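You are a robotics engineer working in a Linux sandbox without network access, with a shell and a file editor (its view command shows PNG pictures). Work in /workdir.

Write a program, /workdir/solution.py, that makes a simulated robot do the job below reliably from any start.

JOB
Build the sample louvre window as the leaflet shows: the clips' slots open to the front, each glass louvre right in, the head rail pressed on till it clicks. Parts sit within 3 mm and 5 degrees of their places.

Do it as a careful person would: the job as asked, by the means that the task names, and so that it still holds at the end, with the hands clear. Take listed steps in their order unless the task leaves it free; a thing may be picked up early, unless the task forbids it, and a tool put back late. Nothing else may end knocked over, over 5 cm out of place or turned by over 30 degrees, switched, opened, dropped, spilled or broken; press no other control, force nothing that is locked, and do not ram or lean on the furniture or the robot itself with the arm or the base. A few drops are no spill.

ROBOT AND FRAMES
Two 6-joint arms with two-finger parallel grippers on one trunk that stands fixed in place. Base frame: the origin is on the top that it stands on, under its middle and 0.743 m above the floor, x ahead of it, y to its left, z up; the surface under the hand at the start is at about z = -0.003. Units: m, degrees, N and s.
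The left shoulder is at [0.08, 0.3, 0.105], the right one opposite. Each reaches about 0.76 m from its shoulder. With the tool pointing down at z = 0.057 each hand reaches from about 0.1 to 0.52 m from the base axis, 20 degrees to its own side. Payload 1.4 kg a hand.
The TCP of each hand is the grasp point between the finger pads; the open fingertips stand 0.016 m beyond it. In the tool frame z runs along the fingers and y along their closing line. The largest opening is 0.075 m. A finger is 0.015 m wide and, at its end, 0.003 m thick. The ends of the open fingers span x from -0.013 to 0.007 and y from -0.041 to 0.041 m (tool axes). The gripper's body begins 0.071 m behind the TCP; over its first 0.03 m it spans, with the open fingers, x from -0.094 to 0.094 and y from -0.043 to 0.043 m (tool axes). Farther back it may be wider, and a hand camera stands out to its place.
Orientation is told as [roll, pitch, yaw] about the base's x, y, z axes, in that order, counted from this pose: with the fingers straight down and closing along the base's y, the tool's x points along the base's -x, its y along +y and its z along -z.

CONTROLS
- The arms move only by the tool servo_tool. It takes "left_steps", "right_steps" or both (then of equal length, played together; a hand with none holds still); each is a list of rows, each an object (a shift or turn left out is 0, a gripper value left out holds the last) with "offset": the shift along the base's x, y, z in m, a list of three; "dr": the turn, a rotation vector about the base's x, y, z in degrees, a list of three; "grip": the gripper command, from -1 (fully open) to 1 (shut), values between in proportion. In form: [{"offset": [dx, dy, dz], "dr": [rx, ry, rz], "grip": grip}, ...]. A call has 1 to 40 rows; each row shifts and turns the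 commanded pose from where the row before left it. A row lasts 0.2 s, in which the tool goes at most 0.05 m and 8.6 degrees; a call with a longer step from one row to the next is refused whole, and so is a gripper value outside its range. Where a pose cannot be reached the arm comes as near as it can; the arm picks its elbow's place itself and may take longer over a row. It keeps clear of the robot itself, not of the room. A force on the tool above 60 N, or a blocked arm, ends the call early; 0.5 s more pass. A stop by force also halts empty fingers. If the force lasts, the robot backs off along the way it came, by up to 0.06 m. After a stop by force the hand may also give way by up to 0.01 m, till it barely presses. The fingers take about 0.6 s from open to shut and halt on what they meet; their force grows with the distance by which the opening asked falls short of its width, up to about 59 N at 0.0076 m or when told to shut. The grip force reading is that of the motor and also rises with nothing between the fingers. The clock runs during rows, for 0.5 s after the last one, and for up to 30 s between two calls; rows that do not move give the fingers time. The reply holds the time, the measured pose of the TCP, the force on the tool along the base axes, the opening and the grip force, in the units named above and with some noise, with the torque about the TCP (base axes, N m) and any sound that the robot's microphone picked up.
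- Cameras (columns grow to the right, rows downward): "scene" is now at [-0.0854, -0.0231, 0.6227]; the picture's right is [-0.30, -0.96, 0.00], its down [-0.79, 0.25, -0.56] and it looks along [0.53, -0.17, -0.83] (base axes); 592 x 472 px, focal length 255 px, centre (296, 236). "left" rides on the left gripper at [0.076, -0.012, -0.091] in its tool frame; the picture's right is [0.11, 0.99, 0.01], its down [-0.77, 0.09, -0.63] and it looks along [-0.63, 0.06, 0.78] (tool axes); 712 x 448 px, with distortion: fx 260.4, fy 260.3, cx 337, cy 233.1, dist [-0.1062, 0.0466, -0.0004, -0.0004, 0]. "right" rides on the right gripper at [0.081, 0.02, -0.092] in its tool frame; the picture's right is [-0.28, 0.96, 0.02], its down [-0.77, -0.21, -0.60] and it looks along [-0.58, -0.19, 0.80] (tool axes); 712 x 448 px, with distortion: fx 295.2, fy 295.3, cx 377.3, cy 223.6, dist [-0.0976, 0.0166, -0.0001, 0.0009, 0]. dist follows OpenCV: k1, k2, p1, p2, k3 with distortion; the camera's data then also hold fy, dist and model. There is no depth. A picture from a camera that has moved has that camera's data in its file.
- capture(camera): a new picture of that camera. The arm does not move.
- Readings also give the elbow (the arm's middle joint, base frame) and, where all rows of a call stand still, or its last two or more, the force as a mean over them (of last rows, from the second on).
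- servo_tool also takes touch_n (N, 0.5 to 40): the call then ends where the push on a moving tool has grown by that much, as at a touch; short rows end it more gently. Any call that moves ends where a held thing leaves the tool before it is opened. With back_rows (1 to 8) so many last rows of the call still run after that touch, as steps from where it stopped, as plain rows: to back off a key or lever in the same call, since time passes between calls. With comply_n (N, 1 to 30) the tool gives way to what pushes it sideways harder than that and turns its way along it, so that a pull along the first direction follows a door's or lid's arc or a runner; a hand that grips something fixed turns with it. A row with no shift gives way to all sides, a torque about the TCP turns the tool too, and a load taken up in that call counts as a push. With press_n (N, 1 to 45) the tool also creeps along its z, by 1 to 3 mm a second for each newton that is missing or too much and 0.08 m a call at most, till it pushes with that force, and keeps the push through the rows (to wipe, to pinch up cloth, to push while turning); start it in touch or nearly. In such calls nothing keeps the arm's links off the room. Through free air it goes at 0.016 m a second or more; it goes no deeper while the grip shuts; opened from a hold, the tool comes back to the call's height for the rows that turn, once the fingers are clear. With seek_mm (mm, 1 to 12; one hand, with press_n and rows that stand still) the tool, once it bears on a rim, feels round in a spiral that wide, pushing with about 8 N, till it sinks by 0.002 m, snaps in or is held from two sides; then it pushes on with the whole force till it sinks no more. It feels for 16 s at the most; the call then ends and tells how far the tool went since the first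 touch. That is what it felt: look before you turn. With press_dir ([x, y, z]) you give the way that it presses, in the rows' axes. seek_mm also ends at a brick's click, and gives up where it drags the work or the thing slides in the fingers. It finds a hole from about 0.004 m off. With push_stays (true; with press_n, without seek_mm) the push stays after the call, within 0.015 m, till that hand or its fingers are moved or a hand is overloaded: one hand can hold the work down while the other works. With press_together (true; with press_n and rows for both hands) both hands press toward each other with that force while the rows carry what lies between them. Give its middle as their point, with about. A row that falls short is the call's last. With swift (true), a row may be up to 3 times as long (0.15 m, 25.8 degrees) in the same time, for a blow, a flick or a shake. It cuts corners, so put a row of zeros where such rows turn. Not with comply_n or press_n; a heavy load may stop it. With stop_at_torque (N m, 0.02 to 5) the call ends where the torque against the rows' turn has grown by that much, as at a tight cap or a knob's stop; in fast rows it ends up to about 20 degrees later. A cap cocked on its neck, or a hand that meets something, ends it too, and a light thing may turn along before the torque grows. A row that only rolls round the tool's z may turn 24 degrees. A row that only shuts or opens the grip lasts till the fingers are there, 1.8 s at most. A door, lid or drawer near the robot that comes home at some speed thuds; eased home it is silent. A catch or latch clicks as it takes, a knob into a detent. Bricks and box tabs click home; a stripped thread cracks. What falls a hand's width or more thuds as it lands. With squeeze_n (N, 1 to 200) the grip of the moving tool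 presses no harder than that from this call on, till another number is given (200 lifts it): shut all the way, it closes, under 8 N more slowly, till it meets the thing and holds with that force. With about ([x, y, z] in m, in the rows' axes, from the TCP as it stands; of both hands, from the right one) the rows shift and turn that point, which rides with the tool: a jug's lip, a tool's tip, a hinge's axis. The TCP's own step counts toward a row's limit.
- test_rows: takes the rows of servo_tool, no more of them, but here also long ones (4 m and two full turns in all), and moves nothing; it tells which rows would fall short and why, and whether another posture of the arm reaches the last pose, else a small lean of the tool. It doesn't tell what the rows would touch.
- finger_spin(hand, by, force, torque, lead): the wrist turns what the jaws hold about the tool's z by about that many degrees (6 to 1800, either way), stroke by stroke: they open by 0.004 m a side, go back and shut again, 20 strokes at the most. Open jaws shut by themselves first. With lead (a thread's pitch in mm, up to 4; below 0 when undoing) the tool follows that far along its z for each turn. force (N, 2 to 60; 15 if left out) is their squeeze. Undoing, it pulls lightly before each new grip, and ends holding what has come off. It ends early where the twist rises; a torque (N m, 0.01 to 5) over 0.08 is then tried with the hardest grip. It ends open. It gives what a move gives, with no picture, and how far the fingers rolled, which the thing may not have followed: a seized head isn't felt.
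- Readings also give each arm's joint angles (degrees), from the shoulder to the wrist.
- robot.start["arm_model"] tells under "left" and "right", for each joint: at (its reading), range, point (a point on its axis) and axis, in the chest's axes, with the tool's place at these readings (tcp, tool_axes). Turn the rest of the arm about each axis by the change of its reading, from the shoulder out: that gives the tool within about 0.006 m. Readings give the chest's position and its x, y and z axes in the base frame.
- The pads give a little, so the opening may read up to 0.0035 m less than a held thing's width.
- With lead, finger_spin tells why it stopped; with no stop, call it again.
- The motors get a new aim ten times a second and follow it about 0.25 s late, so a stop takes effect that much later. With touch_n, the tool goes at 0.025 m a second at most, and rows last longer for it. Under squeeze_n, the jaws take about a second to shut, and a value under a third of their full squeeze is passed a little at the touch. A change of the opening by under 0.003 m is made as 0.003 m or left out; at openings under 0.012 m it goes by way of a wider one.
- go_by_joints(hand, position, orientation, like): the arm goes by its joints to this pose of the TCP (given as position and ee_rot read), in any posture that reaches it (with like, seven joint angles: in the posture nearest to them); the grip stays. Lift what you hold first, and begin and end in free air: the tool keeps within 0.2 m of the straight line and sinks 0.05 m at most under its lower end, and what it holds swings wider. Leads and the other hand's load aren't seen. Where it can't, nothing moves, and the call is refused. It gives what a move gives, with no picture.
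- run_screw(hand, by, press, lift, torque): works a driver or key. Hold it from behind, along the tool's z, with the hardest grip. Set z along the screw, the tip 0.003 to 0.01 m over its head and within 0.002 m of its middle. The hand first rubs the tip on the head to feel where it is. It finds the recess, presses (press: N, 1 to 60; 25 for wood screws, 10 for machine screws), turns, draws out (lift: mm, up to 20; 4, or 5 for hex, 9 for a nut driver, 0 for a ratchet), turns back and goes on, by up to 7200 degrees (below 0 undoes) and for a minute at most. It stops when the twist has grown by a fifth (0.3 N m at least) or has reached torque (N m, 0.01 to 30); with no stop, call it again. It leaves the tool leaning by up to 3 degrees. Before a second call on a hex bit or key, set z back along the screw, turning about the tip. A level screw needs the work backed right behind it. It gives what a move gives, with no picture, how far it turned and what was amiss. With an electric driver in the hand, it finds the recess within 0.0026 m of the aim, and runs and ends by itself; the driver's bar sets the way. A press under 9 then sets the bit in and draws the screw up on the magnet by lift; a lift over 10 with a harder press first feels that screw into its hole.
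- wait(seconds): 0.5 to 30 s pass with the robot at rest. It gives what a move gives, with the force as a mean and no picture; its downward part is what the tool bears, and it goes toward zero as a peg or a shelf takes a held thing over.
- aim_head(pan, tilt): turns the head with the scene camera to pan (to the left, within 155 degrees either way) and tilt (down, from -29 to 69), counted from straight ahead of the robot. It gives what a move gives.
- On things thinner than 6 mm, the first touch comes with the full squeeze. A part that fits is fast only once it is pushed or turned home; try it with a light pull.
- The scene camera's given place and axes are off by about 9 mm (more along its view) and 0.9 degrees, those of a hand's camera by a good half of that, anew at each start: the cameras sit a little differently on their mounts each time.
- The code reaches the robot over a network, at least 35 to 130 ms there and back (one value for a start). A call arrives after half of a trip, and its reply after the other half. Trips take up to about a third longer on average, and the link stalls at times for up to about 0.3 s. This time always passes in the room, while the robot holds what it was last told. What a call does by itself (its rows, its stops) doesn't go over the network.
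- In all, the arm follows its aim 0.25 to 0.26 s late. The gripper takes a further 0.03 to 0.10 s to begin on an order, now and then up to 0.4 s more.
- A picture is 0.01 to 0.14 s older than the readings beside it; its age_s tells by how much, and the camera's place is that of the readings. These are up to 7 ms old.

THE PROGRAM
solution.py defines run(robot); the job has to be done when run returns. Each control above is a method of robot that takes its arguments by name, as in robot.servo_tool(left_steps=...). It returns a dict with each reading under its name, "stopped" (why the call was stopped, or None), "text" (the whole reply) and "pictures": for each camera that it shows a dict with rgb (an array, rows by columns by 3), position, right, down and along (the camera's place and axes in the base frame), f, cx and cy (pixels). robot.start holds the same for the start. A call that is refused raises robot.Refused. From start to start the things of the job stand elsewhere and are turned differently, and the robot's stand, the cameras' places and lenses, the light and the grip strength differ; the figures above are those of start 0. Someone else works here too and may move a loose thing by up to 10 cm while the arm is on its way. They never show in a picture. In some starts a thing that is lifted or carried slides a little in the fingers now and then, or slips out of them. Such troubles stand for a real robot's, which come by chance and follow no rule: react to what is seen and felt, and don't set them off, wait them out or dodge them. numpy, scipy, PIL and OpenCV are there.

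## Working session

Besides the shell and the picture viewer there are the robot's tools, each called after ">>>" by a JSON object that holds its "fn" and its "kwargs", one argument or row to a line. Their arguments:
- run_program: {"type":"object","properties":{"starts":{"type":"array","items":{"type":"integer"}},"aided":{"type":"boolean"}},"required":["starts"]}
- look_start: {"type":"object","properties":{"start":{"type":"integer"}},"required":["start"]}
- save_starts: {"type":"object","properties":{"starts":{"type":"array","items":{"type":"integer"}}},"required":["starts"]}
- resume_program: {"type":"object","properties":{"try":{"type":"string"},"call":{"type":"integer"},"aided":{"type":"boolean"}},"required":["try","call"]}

Start 0 reads:
time_s: 0.0
left_position: [0.3962, 0.2966, 0.1203]
left_ee_rot: [-0.3, 1.0, 0.0]
left_force: [0.2, -0.8, 0.1]
left_wrist_torque: [0.0, 0.03, -0.04]
left_width: 0.075
left_gripper_force: 0.1
left_joint angles: [0.4, 25.3, 0.0, 74.9, 80.9, 89.7, 0.4]
left_elbow: [0.193, 0.2991, 0.3439]
right_position: [0.3038, -0.2975, 0.1254]
right_ee_rot: [0.3, 1.2, 0.7]
right_force: [0.2, -0.5, 0.0]
right_wrist_torque: [0.01, -0.02, -0.04]
right_width: 0.075
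right_gripper_force: 0.2
right_joint angles: [0.5, 4.5, 0.0, 100.1, 76.7, 89.8, -0.3]
right_elbow: [0.1, -0.2999, 0.368]
chest position: [0.0001, -0.0001, 0.1051]
chest axes: [[1.0, 0.0, 0.0], [0.0, 1.0, 0.0], [0.0, 0.0, 1.0]]
head pan, tilt: [-17.2, 56.1]
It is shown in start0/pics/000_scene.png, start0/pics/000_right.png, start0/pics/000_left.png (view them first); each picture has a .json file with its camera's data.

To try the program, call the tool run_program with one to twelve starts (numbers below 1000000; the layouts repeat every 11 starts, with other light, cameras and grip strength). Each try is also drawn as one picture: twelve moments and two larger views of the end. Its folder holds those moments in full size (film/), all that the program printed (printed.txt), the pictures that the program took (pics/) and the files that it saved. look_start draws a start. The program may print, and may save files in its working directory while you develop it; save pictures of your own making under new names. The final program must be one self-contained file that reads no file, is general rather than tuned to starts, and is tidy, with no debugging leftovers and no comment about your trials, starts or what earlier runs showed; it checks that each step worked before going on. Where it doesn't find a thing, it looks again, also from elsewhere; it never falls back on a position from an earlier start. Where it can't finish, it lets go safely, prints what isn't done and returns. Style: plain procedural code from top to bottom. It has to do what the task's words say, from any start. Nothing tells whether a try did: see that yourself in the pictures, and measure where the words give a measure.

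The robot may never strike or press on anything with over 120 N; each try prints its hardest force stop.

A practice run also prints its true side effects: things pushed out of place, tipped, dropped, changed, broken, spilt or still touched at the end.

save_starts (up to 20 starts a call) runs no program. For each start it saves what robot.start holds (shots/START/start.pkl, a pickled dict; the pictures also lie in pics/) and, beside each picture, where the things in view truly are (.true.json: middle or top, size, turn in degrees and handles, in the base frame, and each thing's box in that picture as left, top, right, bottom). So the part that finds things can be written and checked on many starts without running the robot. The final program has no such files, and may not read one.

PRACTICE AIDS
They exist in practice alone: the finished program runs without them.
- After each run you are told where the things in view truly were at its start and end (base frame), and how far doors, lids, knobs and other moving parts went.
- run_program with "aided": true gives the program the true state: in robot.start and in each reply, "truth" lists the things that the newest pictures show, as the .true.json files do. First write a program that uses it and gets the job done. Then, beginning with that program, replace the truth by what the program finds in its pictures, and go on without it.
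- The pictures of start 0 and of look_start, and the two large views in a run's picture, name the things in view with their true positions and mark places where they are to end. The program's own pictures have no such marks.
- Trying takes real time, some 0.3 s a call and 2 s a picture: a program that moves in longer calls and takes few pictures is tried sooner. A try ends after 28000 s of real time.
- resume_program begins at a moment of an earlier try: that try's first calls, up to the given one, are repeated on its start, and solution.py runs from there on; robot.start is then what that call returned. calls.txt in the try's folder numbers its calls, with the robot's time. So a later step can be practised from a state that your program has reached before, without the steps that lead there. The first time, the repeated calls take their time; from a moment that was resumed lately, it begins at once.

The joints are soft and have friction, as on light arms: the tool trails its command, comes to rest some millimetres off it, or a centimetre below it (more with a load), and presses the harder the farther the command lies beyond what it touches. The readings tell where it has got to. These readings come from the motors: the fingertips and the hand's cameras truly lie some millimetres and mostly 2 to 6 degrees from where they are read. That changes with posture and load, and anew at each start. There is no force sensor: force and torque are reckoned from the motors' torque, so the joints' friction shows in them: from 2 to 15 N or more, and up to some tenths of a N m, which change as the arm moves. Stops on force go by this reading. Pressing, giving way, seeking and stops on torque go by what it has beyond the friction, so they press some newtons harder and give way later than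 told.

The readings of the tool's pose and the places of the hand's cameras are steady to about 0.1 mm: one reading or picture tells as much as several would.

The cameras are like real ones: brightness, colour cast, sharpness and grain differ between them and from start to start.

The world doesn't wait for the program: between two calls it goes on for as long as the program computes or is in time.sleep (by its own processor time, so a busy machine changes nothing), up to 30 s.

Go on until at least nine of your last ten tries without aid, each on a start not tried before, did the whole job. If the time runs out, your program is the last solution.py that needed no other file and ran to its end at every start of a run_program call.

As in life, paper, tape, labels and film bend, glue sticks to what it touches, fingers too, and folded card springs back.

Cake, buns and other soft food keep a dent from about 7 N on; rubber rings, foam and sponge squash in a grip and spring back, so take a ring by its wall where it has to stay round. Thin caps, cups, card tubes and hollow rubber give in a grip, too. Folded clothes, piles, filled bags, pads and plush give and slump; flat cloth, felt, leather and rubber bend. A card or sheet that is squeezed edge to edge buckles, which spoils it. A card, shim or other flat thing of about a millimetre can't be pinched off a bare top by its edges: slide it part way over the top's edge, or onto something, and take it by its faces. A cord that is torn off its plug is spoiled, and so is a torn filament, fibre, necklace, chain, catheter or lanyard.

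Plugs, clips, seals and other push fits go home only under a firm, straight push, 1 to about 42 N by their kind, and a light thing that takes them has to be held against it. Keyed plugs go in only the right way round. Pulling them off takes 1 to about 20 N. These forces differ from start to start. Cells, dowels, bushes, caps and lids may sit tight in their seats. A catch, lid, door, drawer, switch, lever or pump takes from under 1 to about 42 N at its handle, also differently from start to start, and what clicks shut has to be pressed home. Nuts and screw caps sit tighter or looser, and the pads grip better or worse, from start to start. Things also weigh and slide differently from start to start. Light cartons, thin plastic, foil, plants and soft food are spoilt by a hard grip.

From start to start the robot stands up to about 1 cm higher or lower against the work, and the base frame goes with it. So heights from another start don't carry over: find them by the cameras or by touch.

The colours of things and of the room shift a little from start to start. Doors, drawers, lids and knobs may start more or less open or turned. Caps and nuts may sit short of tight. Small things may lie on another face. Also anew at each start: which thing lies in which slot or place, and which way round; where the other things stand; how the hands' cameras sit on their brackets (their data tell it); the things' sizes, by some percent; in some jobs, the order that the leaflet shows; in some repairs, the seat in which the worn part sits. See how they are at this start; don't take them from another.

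```bash
cd /workdir; ls -laR . | head -50; cat start0/pics/*.json; nproc; free -g
```

```text
.:
total 16
drwxr-xr-x  4 agent agent 4096 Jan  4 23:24 .
drwxr-xr-x 22 root  root  4096 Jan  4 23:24 ..
drwxr-xr-x  2 agent agent 4096 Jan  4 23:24 pics
drwxr-xr-x  3 agent agent 4096 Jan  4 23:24 start0

./pics:
total 8
drwxr-xr-x 2 agent agent 4096 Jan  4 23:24 .
drwxr-xr-x 4 agent agent 4096 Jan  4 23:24 ..

./start0:
total 12
drwxr-xr-x 3 agent agent 4096 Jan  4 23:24 .
drwxr-xr-x 4 agent agent 4096 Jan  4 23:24 ..
drwxr-xr-x 2 agent agent 4096 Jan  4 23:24 pics

./start0/pics:
total 1236
drwxr-xr-x 2 agent agent   4096 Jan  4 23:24 .
drwxr-xr-x 3 agent agent   4096 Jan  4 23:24 ..
-rw-r--r-- 1 agent agent    278 Jan  1  1970 000_left.json
-rw-r--r-- 1 agent agent 377850 Jan  1  1970 000_left.png
-rw-r--r-- 1 agent agent    278 Jan  1  1970 000_right.json
-rw-r--r-- 1 agent agent 402161 Jan  1  1970 000_right.png
-rw-r--r-- 1 agent agent    201 Jan  1  1970 000_scene.json
-rw-r--r-- 1 agent agent 455801 Jan  1  1970 000_scene.png
{"position": [0.3205, 0.2849, 0.2121], "right": [-0.1107, 0.9938, -0.0079], "down": [0.7814, 0.092, 0.6172], "along": [0.6141, 0.0621, -0.7868], "f": 260.4, "cx": 337.0, "cy": 233.1, "fy": 260.3, "dist": [-0.1062, 0.0466, -0.0004, -0.0004, 0], "model": "radial", "age_s": 0.046}{"position": [0.2247, -0.2789, 0.2201], "right": [0.266, 0.9637, -0.0224], "down": [0.784, -0.2028, 0.5869], "along": [0.5609, -0.1737, -0.8095], "f": 295.2, "cx": 377.3, "cy": 223.6, "fy": 295.3, "dist": [-0.0976, 0.0166, -0.0001, 0.0009, 0], "model": "radial", "age_s": 0.046}{"position": [-0.0854, -0.0231, 0.6227], "right": [-0.2959, -0.9552, 0.0], "down": [-0.7928, 0.2456, -0.5579], "along": [0.5329, -0.1651, -0.8299], "f": 254.6, "cx": 296.0, "cy": 236.0, "age_s": 0.028}2
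               total        used        free      shared  buff/cache   available
Mem:               3           0           3           0           0           3
Swap:              0           0           0
```

View /workdir/start0/pics/000_scene.png

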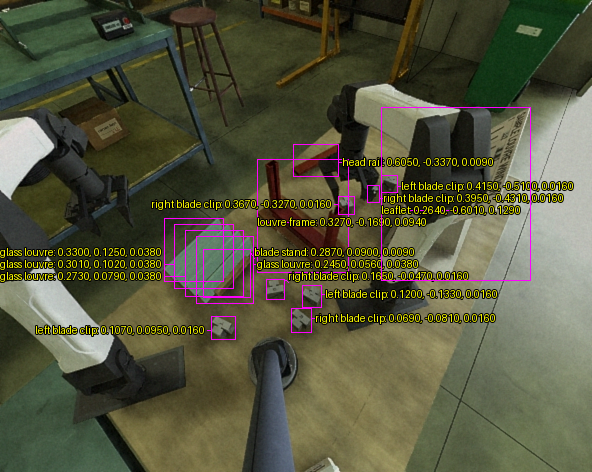

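View /workdir/start0/pics/000_right.png

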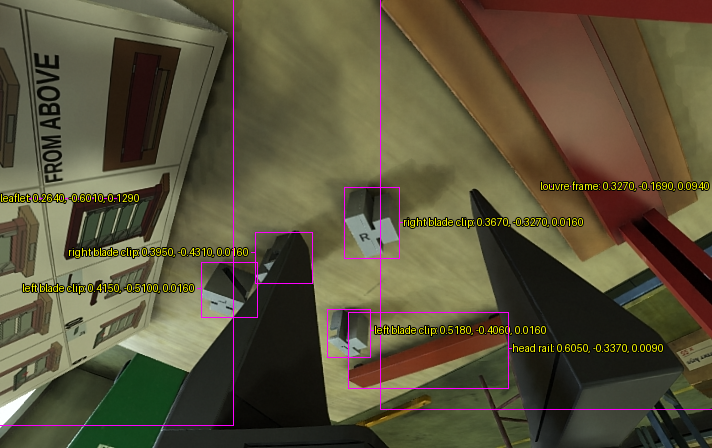

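View /workdir/start0/pics/000_left.png

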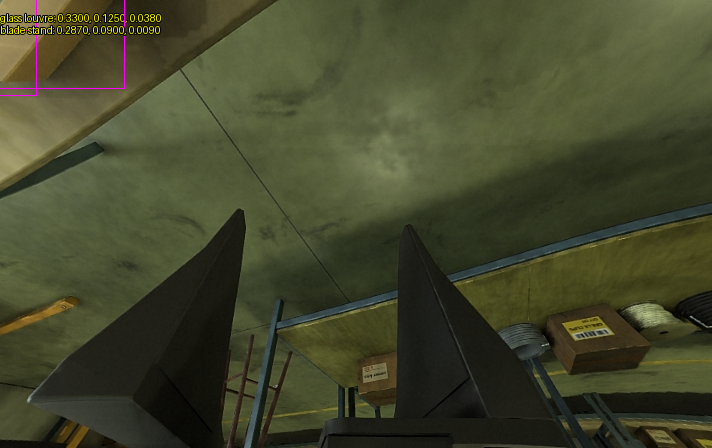

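>>> {"fn": "save_starts", "kwargs": {
  "starts": [0,1,2,3,4,5,6,7,8,9,10,11,12,13,14,15,16,17,18,19]
}}

```text
shots/0: start.pkl, pics/000_scene.true.json, pics/000_right.true.json, pics/000_left.true.json
shots/1: start.pkl, pics/000_scene.true.json, pics/000_right.true.json, pics/000_left.true.json
shots/2: start.pkl, pics/000_scene.true.json, pics/000_right.true.json, pics/000_left.true.json
shots/3: start.pkl, pics/000_scene.true.json, pics/000_right.true.json, pics/000_left.true.json
shots/4: start.pkl, pics/000_scene.true.json, pics/000_right.true.json, pics/000_left.true.json
shots/5: start.pkl, pics/000_scene.true.json, pics/000_right.true.json, pics/000_left.true.json
shots/6: start.pkl, pics/000_scene.true.json, pics/000_right.true.json, pics/000_left.true.json
shots/7: start.pkl, pics/000_scene.true.json, pics/000_right.true.json, pics/000_left.true.json
shots/8: start.pkl, pics/000_scene.true.json, pics/000_right.true.json, pics/000_left.true.json
shots/9: start.pkl, pics/000_scene.true.json, pics/000_right.true.json, pics/000_left.true.json
shots/10: start.pkl, pics/000_scene.true.json, pics/000_right.true.json, pics/000_left.true.json
shots/11: start.pkl, pics/000_scene.true.json, pics/000_right.true.json, pics/000_left.true.json
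shots/12: start.pkl, pics/000_scene.true.json, pics/000_right.true.json, pics/000_left.true.json
shots/13: start.pkl, pics/000_scene.true.json, pics/000_right.true.json, pics/000_left.true.json
shots/14: start.pkl, pics/000_scene.true.json, pics/000_right.true.json, pics/000_left.true.json
shots/15: start.pkl, pics/000_scene.true.json, pics/000_right.true.json, pics/000_left.true.json
shots/16: start.pkl, pics/000_scene.true.json, pics/000_right.true.json, pics/000_left.true.json
shots/17: start.pkl, pics/000_scene.true.json, pics/000_right.true.json, pics/000_left.true.json
shots/18: start.pkl, pics/000_scene.true.json, pics/000_right.true.json, pics/000_left.true.json
shots/19: start.pkl, pics/000_scene.true.json, pics/000_right.true.json, pics/000_left.true.json
```

>>> {"fn": "look_start", "kwargs": {
  "start": 1
}}

```text
time_s: 0.0
left_position: [0.3971, 0.2964, 0.1247]
left_ee_rot: [-0.3, 0.8, 0.0]
left_force: [-0.1, 0.8, -0.4]
left_wrist_torque: [0.0, -0.03, 0.01]
left_width: 0.075
left_gripper_force: 0.0
left_joint angles: [0.4, 25.3, 0.0, 73.8, 81.7, 89.7, 0.4]
left_elbow: [0.1931, 0.2992, 0.3439]
right_position: [0.3038, -0.2966, 0.1259]
right_ee_rot: [0.3, 0.9, 0.0]
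right_force: [-0.1, -0.2, 0.3]
right_wrist_torque: [-0.01, -0.01, 0.01]
right_width: 0.075
right_gripper_force: 0.0
right_joint angles: [0.5, 4.3, 0.0, 100.2, 76.5, 89.7, 0.5]
right_elbow: [0.0999, -0.3001, 0.3682]
chest position: [0.0001, 0.0, 0.1052]
chest axes: [[1.0, 0.0, 0.0], [0.0, 1.0, 0.0], [0.0, 0.0, 1.0]]
head pan, tilt: [0.6, 59.8]
pictures: runs/002_start1/pics/000_scene.png, runs/002_start1/pics/000_right.png, runs/002_start1/pics/000_left.png
```

```bash
cd /workdir; cat shots/0/pics/000_scene.true.json; echo; python3 -c "
import pickle
d=pickle.load(open('shots/0/start.pkl','rb'))
for k,v in d.items():
    if k=='pictures':
        for c,p in v.items(): print(c,{a:(b if a!='rgb' else b.shape) for a,b in p.items()})
    else: print(k,':',v)
"; python3 -V; python3 -c "import cv2,scipy,numpy;print(cv2.__version__,scipy.__version__,numpy.__version__)"; pip list 2>/dev/null; which gcc g++ cc
```

```text
{"time_s": 0.0, "things": [{"name": "louvre frame", "centre": [0.327, -0.169, 0.094], "size": [0.279, 0.106, 0.194], "yaw": -153.0, "tilt": 0, "foot_top_z": [-0.003, 0.191], "box": [257, 159, 348, 272]}, {"name": "left blade clip", "centre": [0.518, -0.406, 0.016], "size": [0.033, 0.042, 0.038], "yaw": -76.0, "tilt": 0, "foot_top_z": [-0.003, 0.035]}, {"name": "right blade clip", "centre": [0.069, -0.081, 0.016], "size": [0.033, 0.042, 0.038], "yaw": 124.0, "tilt": 0, "foot_top_z": [-0.003, 0.035], "box": [291, 308, 311, 332]}, {"name": "glass louvre", "centre": [0.33, 0.125, 0.038], "size": [0.188, 0.067, 0.006], "yaw": 129.0, "tilt": 90, "foot_top_z": [0.004, 0.072], "box": [164, 218, 223, 281]}, {"name": "left blade clip", "centre": [0.12, -0.133, 0.016], "size": [0.033, 0.042, 0.038], "yaw": 130.0, "tilt": 0, "foot_top_z": [-0.003, 0.035], "box": [302, 285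, 321, 307]}, {"name": "right blade clip", "centre": [0.395, -0.431, 0.016], "size": [0.033, 0.042, 0.038], "yaw": -87.0, "tilt": 0, "foot_top_z": [-0.003, 0.035], "box": [367, 185, 379, 202]}, {"name": "glass louvre", "centre": [0.301, 0.102, 0.038], "size": [0.188, 0.067, 0.006], "yaw": 129.0, "tilt": 90, "foot_top_z": [0.004, 0.072], "box": [174, 224, 233, 288]}, {"name": "left blade clip", "centre": [0.107, 0.095, 0.016], "size": [0.033, 0.042, 0.038], "yaw": -42.0, "tilt": 0, "foot_top_z": [-0.003, 0.035], "box": [211, 316, 235, 339]}, {"name": "right blade clip", "centre": [0.165, -0.047, 0.016], "size": [0.033, 0.042, 0.038], "yaw": -6.0, "tilt": 0, "foot_top_z": [-0.003, 0.035], "box": [266, 279, 284, 299]}, {"name": "glass louvre", "centre": [0.273, 0.079, 0.038], "size": [0.188, 0.067, 0.006], "yaw": 129.0, "tilt": 90, "foot_top_z": [0.004, 0.072], "box": [185, 230, 243, 296]}, {"name": "left blade clip", "centre": [0.415, -0.51, 0.016], "size": [0.033, 0.042, 0.038], "yaw": 135.0, "tilt": 0, "foot_top_z": [-0.003, 0.035], "box": [381, 175, 397, 192]}, {"name": "right blade clip", "centre": [0.367, -0.327, 0.016], "size": [0.033, 0.042, 0.038], "yaw": 93.0, "tilt": 0, "foot_top_z": [-0.003, 0.035], "box": [338, 196, 354, 214]}, {"name": "glass louvre", "centre": [0.245, 0.056, 0.038], "size": [0.188, 0.067, 0.006], "yaw": 129.0, "tilt": 90, "foot_top_z": [0.004, 0.072], "box": [196, 236, 253, 303]}, {"name": "head rail", "centre": [0.605, -0.337, 0.009], "size": [0.241, 0.035, 0.025], "yaw": 111.0, "tilt": 0, "foot_top_z": [-0.003, 0.021], "box": [293, 144, 338, 176]}, {"name": "blade stand", "centre": [0.287, 0.09, 0.009], "size": [0.125, 0.142, 0.025], "yaw": 129.0, "tilt": 0, "foot_top_z": [-0.003, 0.022], "box": [203, 249, 250, 297]}, {"name": "leaflet", "centre":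 [0.264, -0.601, 0.129], "size": [0.421, 0.193, 0.266], "yaw": 128.0, "tilt": 0, "foot_top_z": [-0.003, 0.262], "box": [381, 107, 530, 280]}]}
stopped : None
text : time_s: 0.0
left_position: [0.3962, 0.2966, 0.1203]
left_ee_rot: [-0.3, 1.0, 0.0]
left_force: [0.2, -0.8, 0.1]
left_wrist_torque: [0.0, 0.03, -0.04]
left_width: 0.075
left_gripper_force: 0.1
left_joint angles: [0.4, 25.3, 0.0, 74.9, 80.9, 89.7, 0.4]
left_elbow: [0.193, 0.2991, 0.3439]
right_position: [0.3038, -0.2975, 0.1254]
right_ee_rot: [0.3, 1.2, 0.7]
right_force: [0.2, -0.5, 0.0]
right_wrist_torque: [0.01, -0.02, -0.04]
right_width: 0.075
right_gripper_force: 0.2
right_joint angles: [0.5, 4.5, 0.0, 100.1, 76.7, 89.8, -0.3]
right_elbow: [0.1, -0.2999, 0.368]
chest position: [0.0001, -0.0001, 0.1051]
chest axes: [[1.0, 0.0, 0.0], [0.0, 1.0, 0.0], [0.0, 0.0, 1.0]]
head pan, tilt: [-17.2, 56.1]
time_s : 0.0
left_position : [0.3962, 0.2966, 0.1203]
left_ee_rot : [-0.3, 1.0, 0.0]
left_force : [0.2, -0.8, 0.1]
left_wrist_torque : [0.0, 0.03, -0.04]
left_width : 0.075
left_gripper_force : 0.1
left_joint angles : [0.4, 25.3, 0.0, 74.9, 80.9, 89.7, 0.4]
left_elbow : [0.193, 0.2991, 0.3439]
right_position : [0.3038, -0.2975, 0.1254]
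right_ee_rot : [0.3, 1.2, 0.7]
right_force : [0.2, -0.5, 0.0]
right_wrist_torque : [0.01, -0.02, -0.04]
right_width : 0.075
right_gripper_force : 0.2
right_joint angles : [0.5, 4.5, 0.0, 100.1, 76.7, 89.8, -0.3]
right_elbow : [0.1, -0.2999, 0.368]
chest position : [0.0001, -0.0001, 0.1051]
chest axes : [[1.0, 0.0, 0.0], [0.0, 1.0, 0.0], [0.0, 0.0, 1.0]]
head pan, tilt : [-17.2, 56.1]
scene {'position': array([-0.0854, -0.0231,  0.6227]), 'right': array([-0.2959, -0.9552,  0.    ]), 'down': array([-0.7928,  0.2456, -0.5579]), 'along': array([ 0.5329, -0.1651, -0.8299]), 'f': 254.6, 'cx': 296.0, 'cy': 236.0, 'age_s': 0.028, 'rgb': (472, 592, 3)}
right {'position': array([ 0.2247, -0.2789,  0.2201]), 'right': array([ 0.266 ,  0.9637, -0.0224]), 'down': array([ 0.784 , -0.2028,  0.5869]), 'along': array([ 0.5609, -0.1737, -0.8095]), 'f': 295.2, 'cx': 377.3, 'cy': 223.6, 'fy': 295.3, 'dist': array([-0.0976,  0.0166, -0.0001,  0.0009,  0.    ]), 'model': 'radial', 'age_s': 0.046, 'rgb': (448, 712, 3)}
left {'position': array([0.3205, 0.2849, 0.2121]), 'right': array([-0.1107,  0.9938, -0.0079]), 'down': array([0.7814, 0.092 , 0.6172]), 'along': array([ 0.6141,  0.0621, -0.7868]), 'f': 260.4, 'cx': 337.0, 'cy': 233.1, 'fy': 260.3, 'dist': array([-0.1062,  0.0466, -0.0004, -0.0004,  0.    ]), 'model': 'radial', 'age_s': 0.046, 'rgb': (448, 712, 3)}
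arm_model : {'left': {'at': [0.42, 25.27, 0.0, 74.85, 80.88, 89.7, 0.4], 'range': [[-148.0, 173.0], [-88.0, 118.0], [0.0, 0.0], [2.0, 175.0], [-88.0, 88.0], [2.0, 178.0], [-118.0, 118.0]], 'point': [[0.06, 0.3, -0.0409], [0.08, 0.2998, 0.0], [0.08, 0.2998, 0.0], [0.1927, 0.299, 0.2388], [0.4444, 0.2972, 0.2548], [0.4826, 0.2969, 0.1801], [0.4425, 0.297, 0.1455]], 'axis': [[0.0, 0.0, -1.0], [0.0073, 1.0, 0.0], [0.0, 0.0, 0.0], [0.0073, 1.0, 0.0], [0.0073, 1.0, 0.0], [0.9998, -0.0073, -0.0175], [0.0175, 0.0051, 0.9998]], 'slides': [False, False, False, False, False, False, False], 'tcp': [0.3962, 0.2964, 0.0153], 'tool_axes': [[-0.9998, 0.0002, 0.0175], [0.0002, 1.0, -0.0051], [-0.0175, -0.0051, -0.9998]]}, 'right': {'at': [0.46, 4.45, 0.0, 100.09, 76.66, 89.75, -0.27], 'range': [[-148.0, 173.0], [-88.0, 118.0], [0.0, 0.0], [2.0, 175.0], [-88.0, 88.0], [2.0, 178.0], [-118.0, 118.0]], 'point': [[0.06, -0.3, -0.0409], [0.08, -0.2998, 0.0], [0.08, -0.2998, 0.0], [0.1005, -0.2997, 0.2632], [0.3527, -0.2976, 0.2598], [0.3906, -0.2974, 0.185], [0.3504, -0.2975, 0.1505]], 'axis': [[0.0, 0.0, 1.0], [-0.008, 1.0, 0.0], [0.0, 0.0, 0.0], [-0.008, 1.0, 0.0], [-0.008, 1.0, 0.0], [-0.9998, -0.008, 0.021], [-0.021, 0.0041, -0.9998]], 'slides': [False, False, False, False, False, False, False], 'tcp': [0.3037, -0.2975, 0.0205], 'tool_axes': [[-0.9997, -0.0126, 0.021], [-0.0125, 0.9999, 0.0044], [-0.021, 0.0041, -0.9998]]}}
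Python 3.13.15
4.12.0 1.16.1 2.3.5which: no gcc in (/usr/local/sbin:/usr/local/bin:/usr/sbin:/usr/bin:/sbin:/bin)
which: no g++ in (/usr/local/sbin:/usr/local/bin:/usr/sbin:/usr/bin:/sbin:/bin)
which: no cc in (/usr/local/sbin:/usr/local/bin:/usr/sbin:/usr/bin:/sbin:/bin)
```

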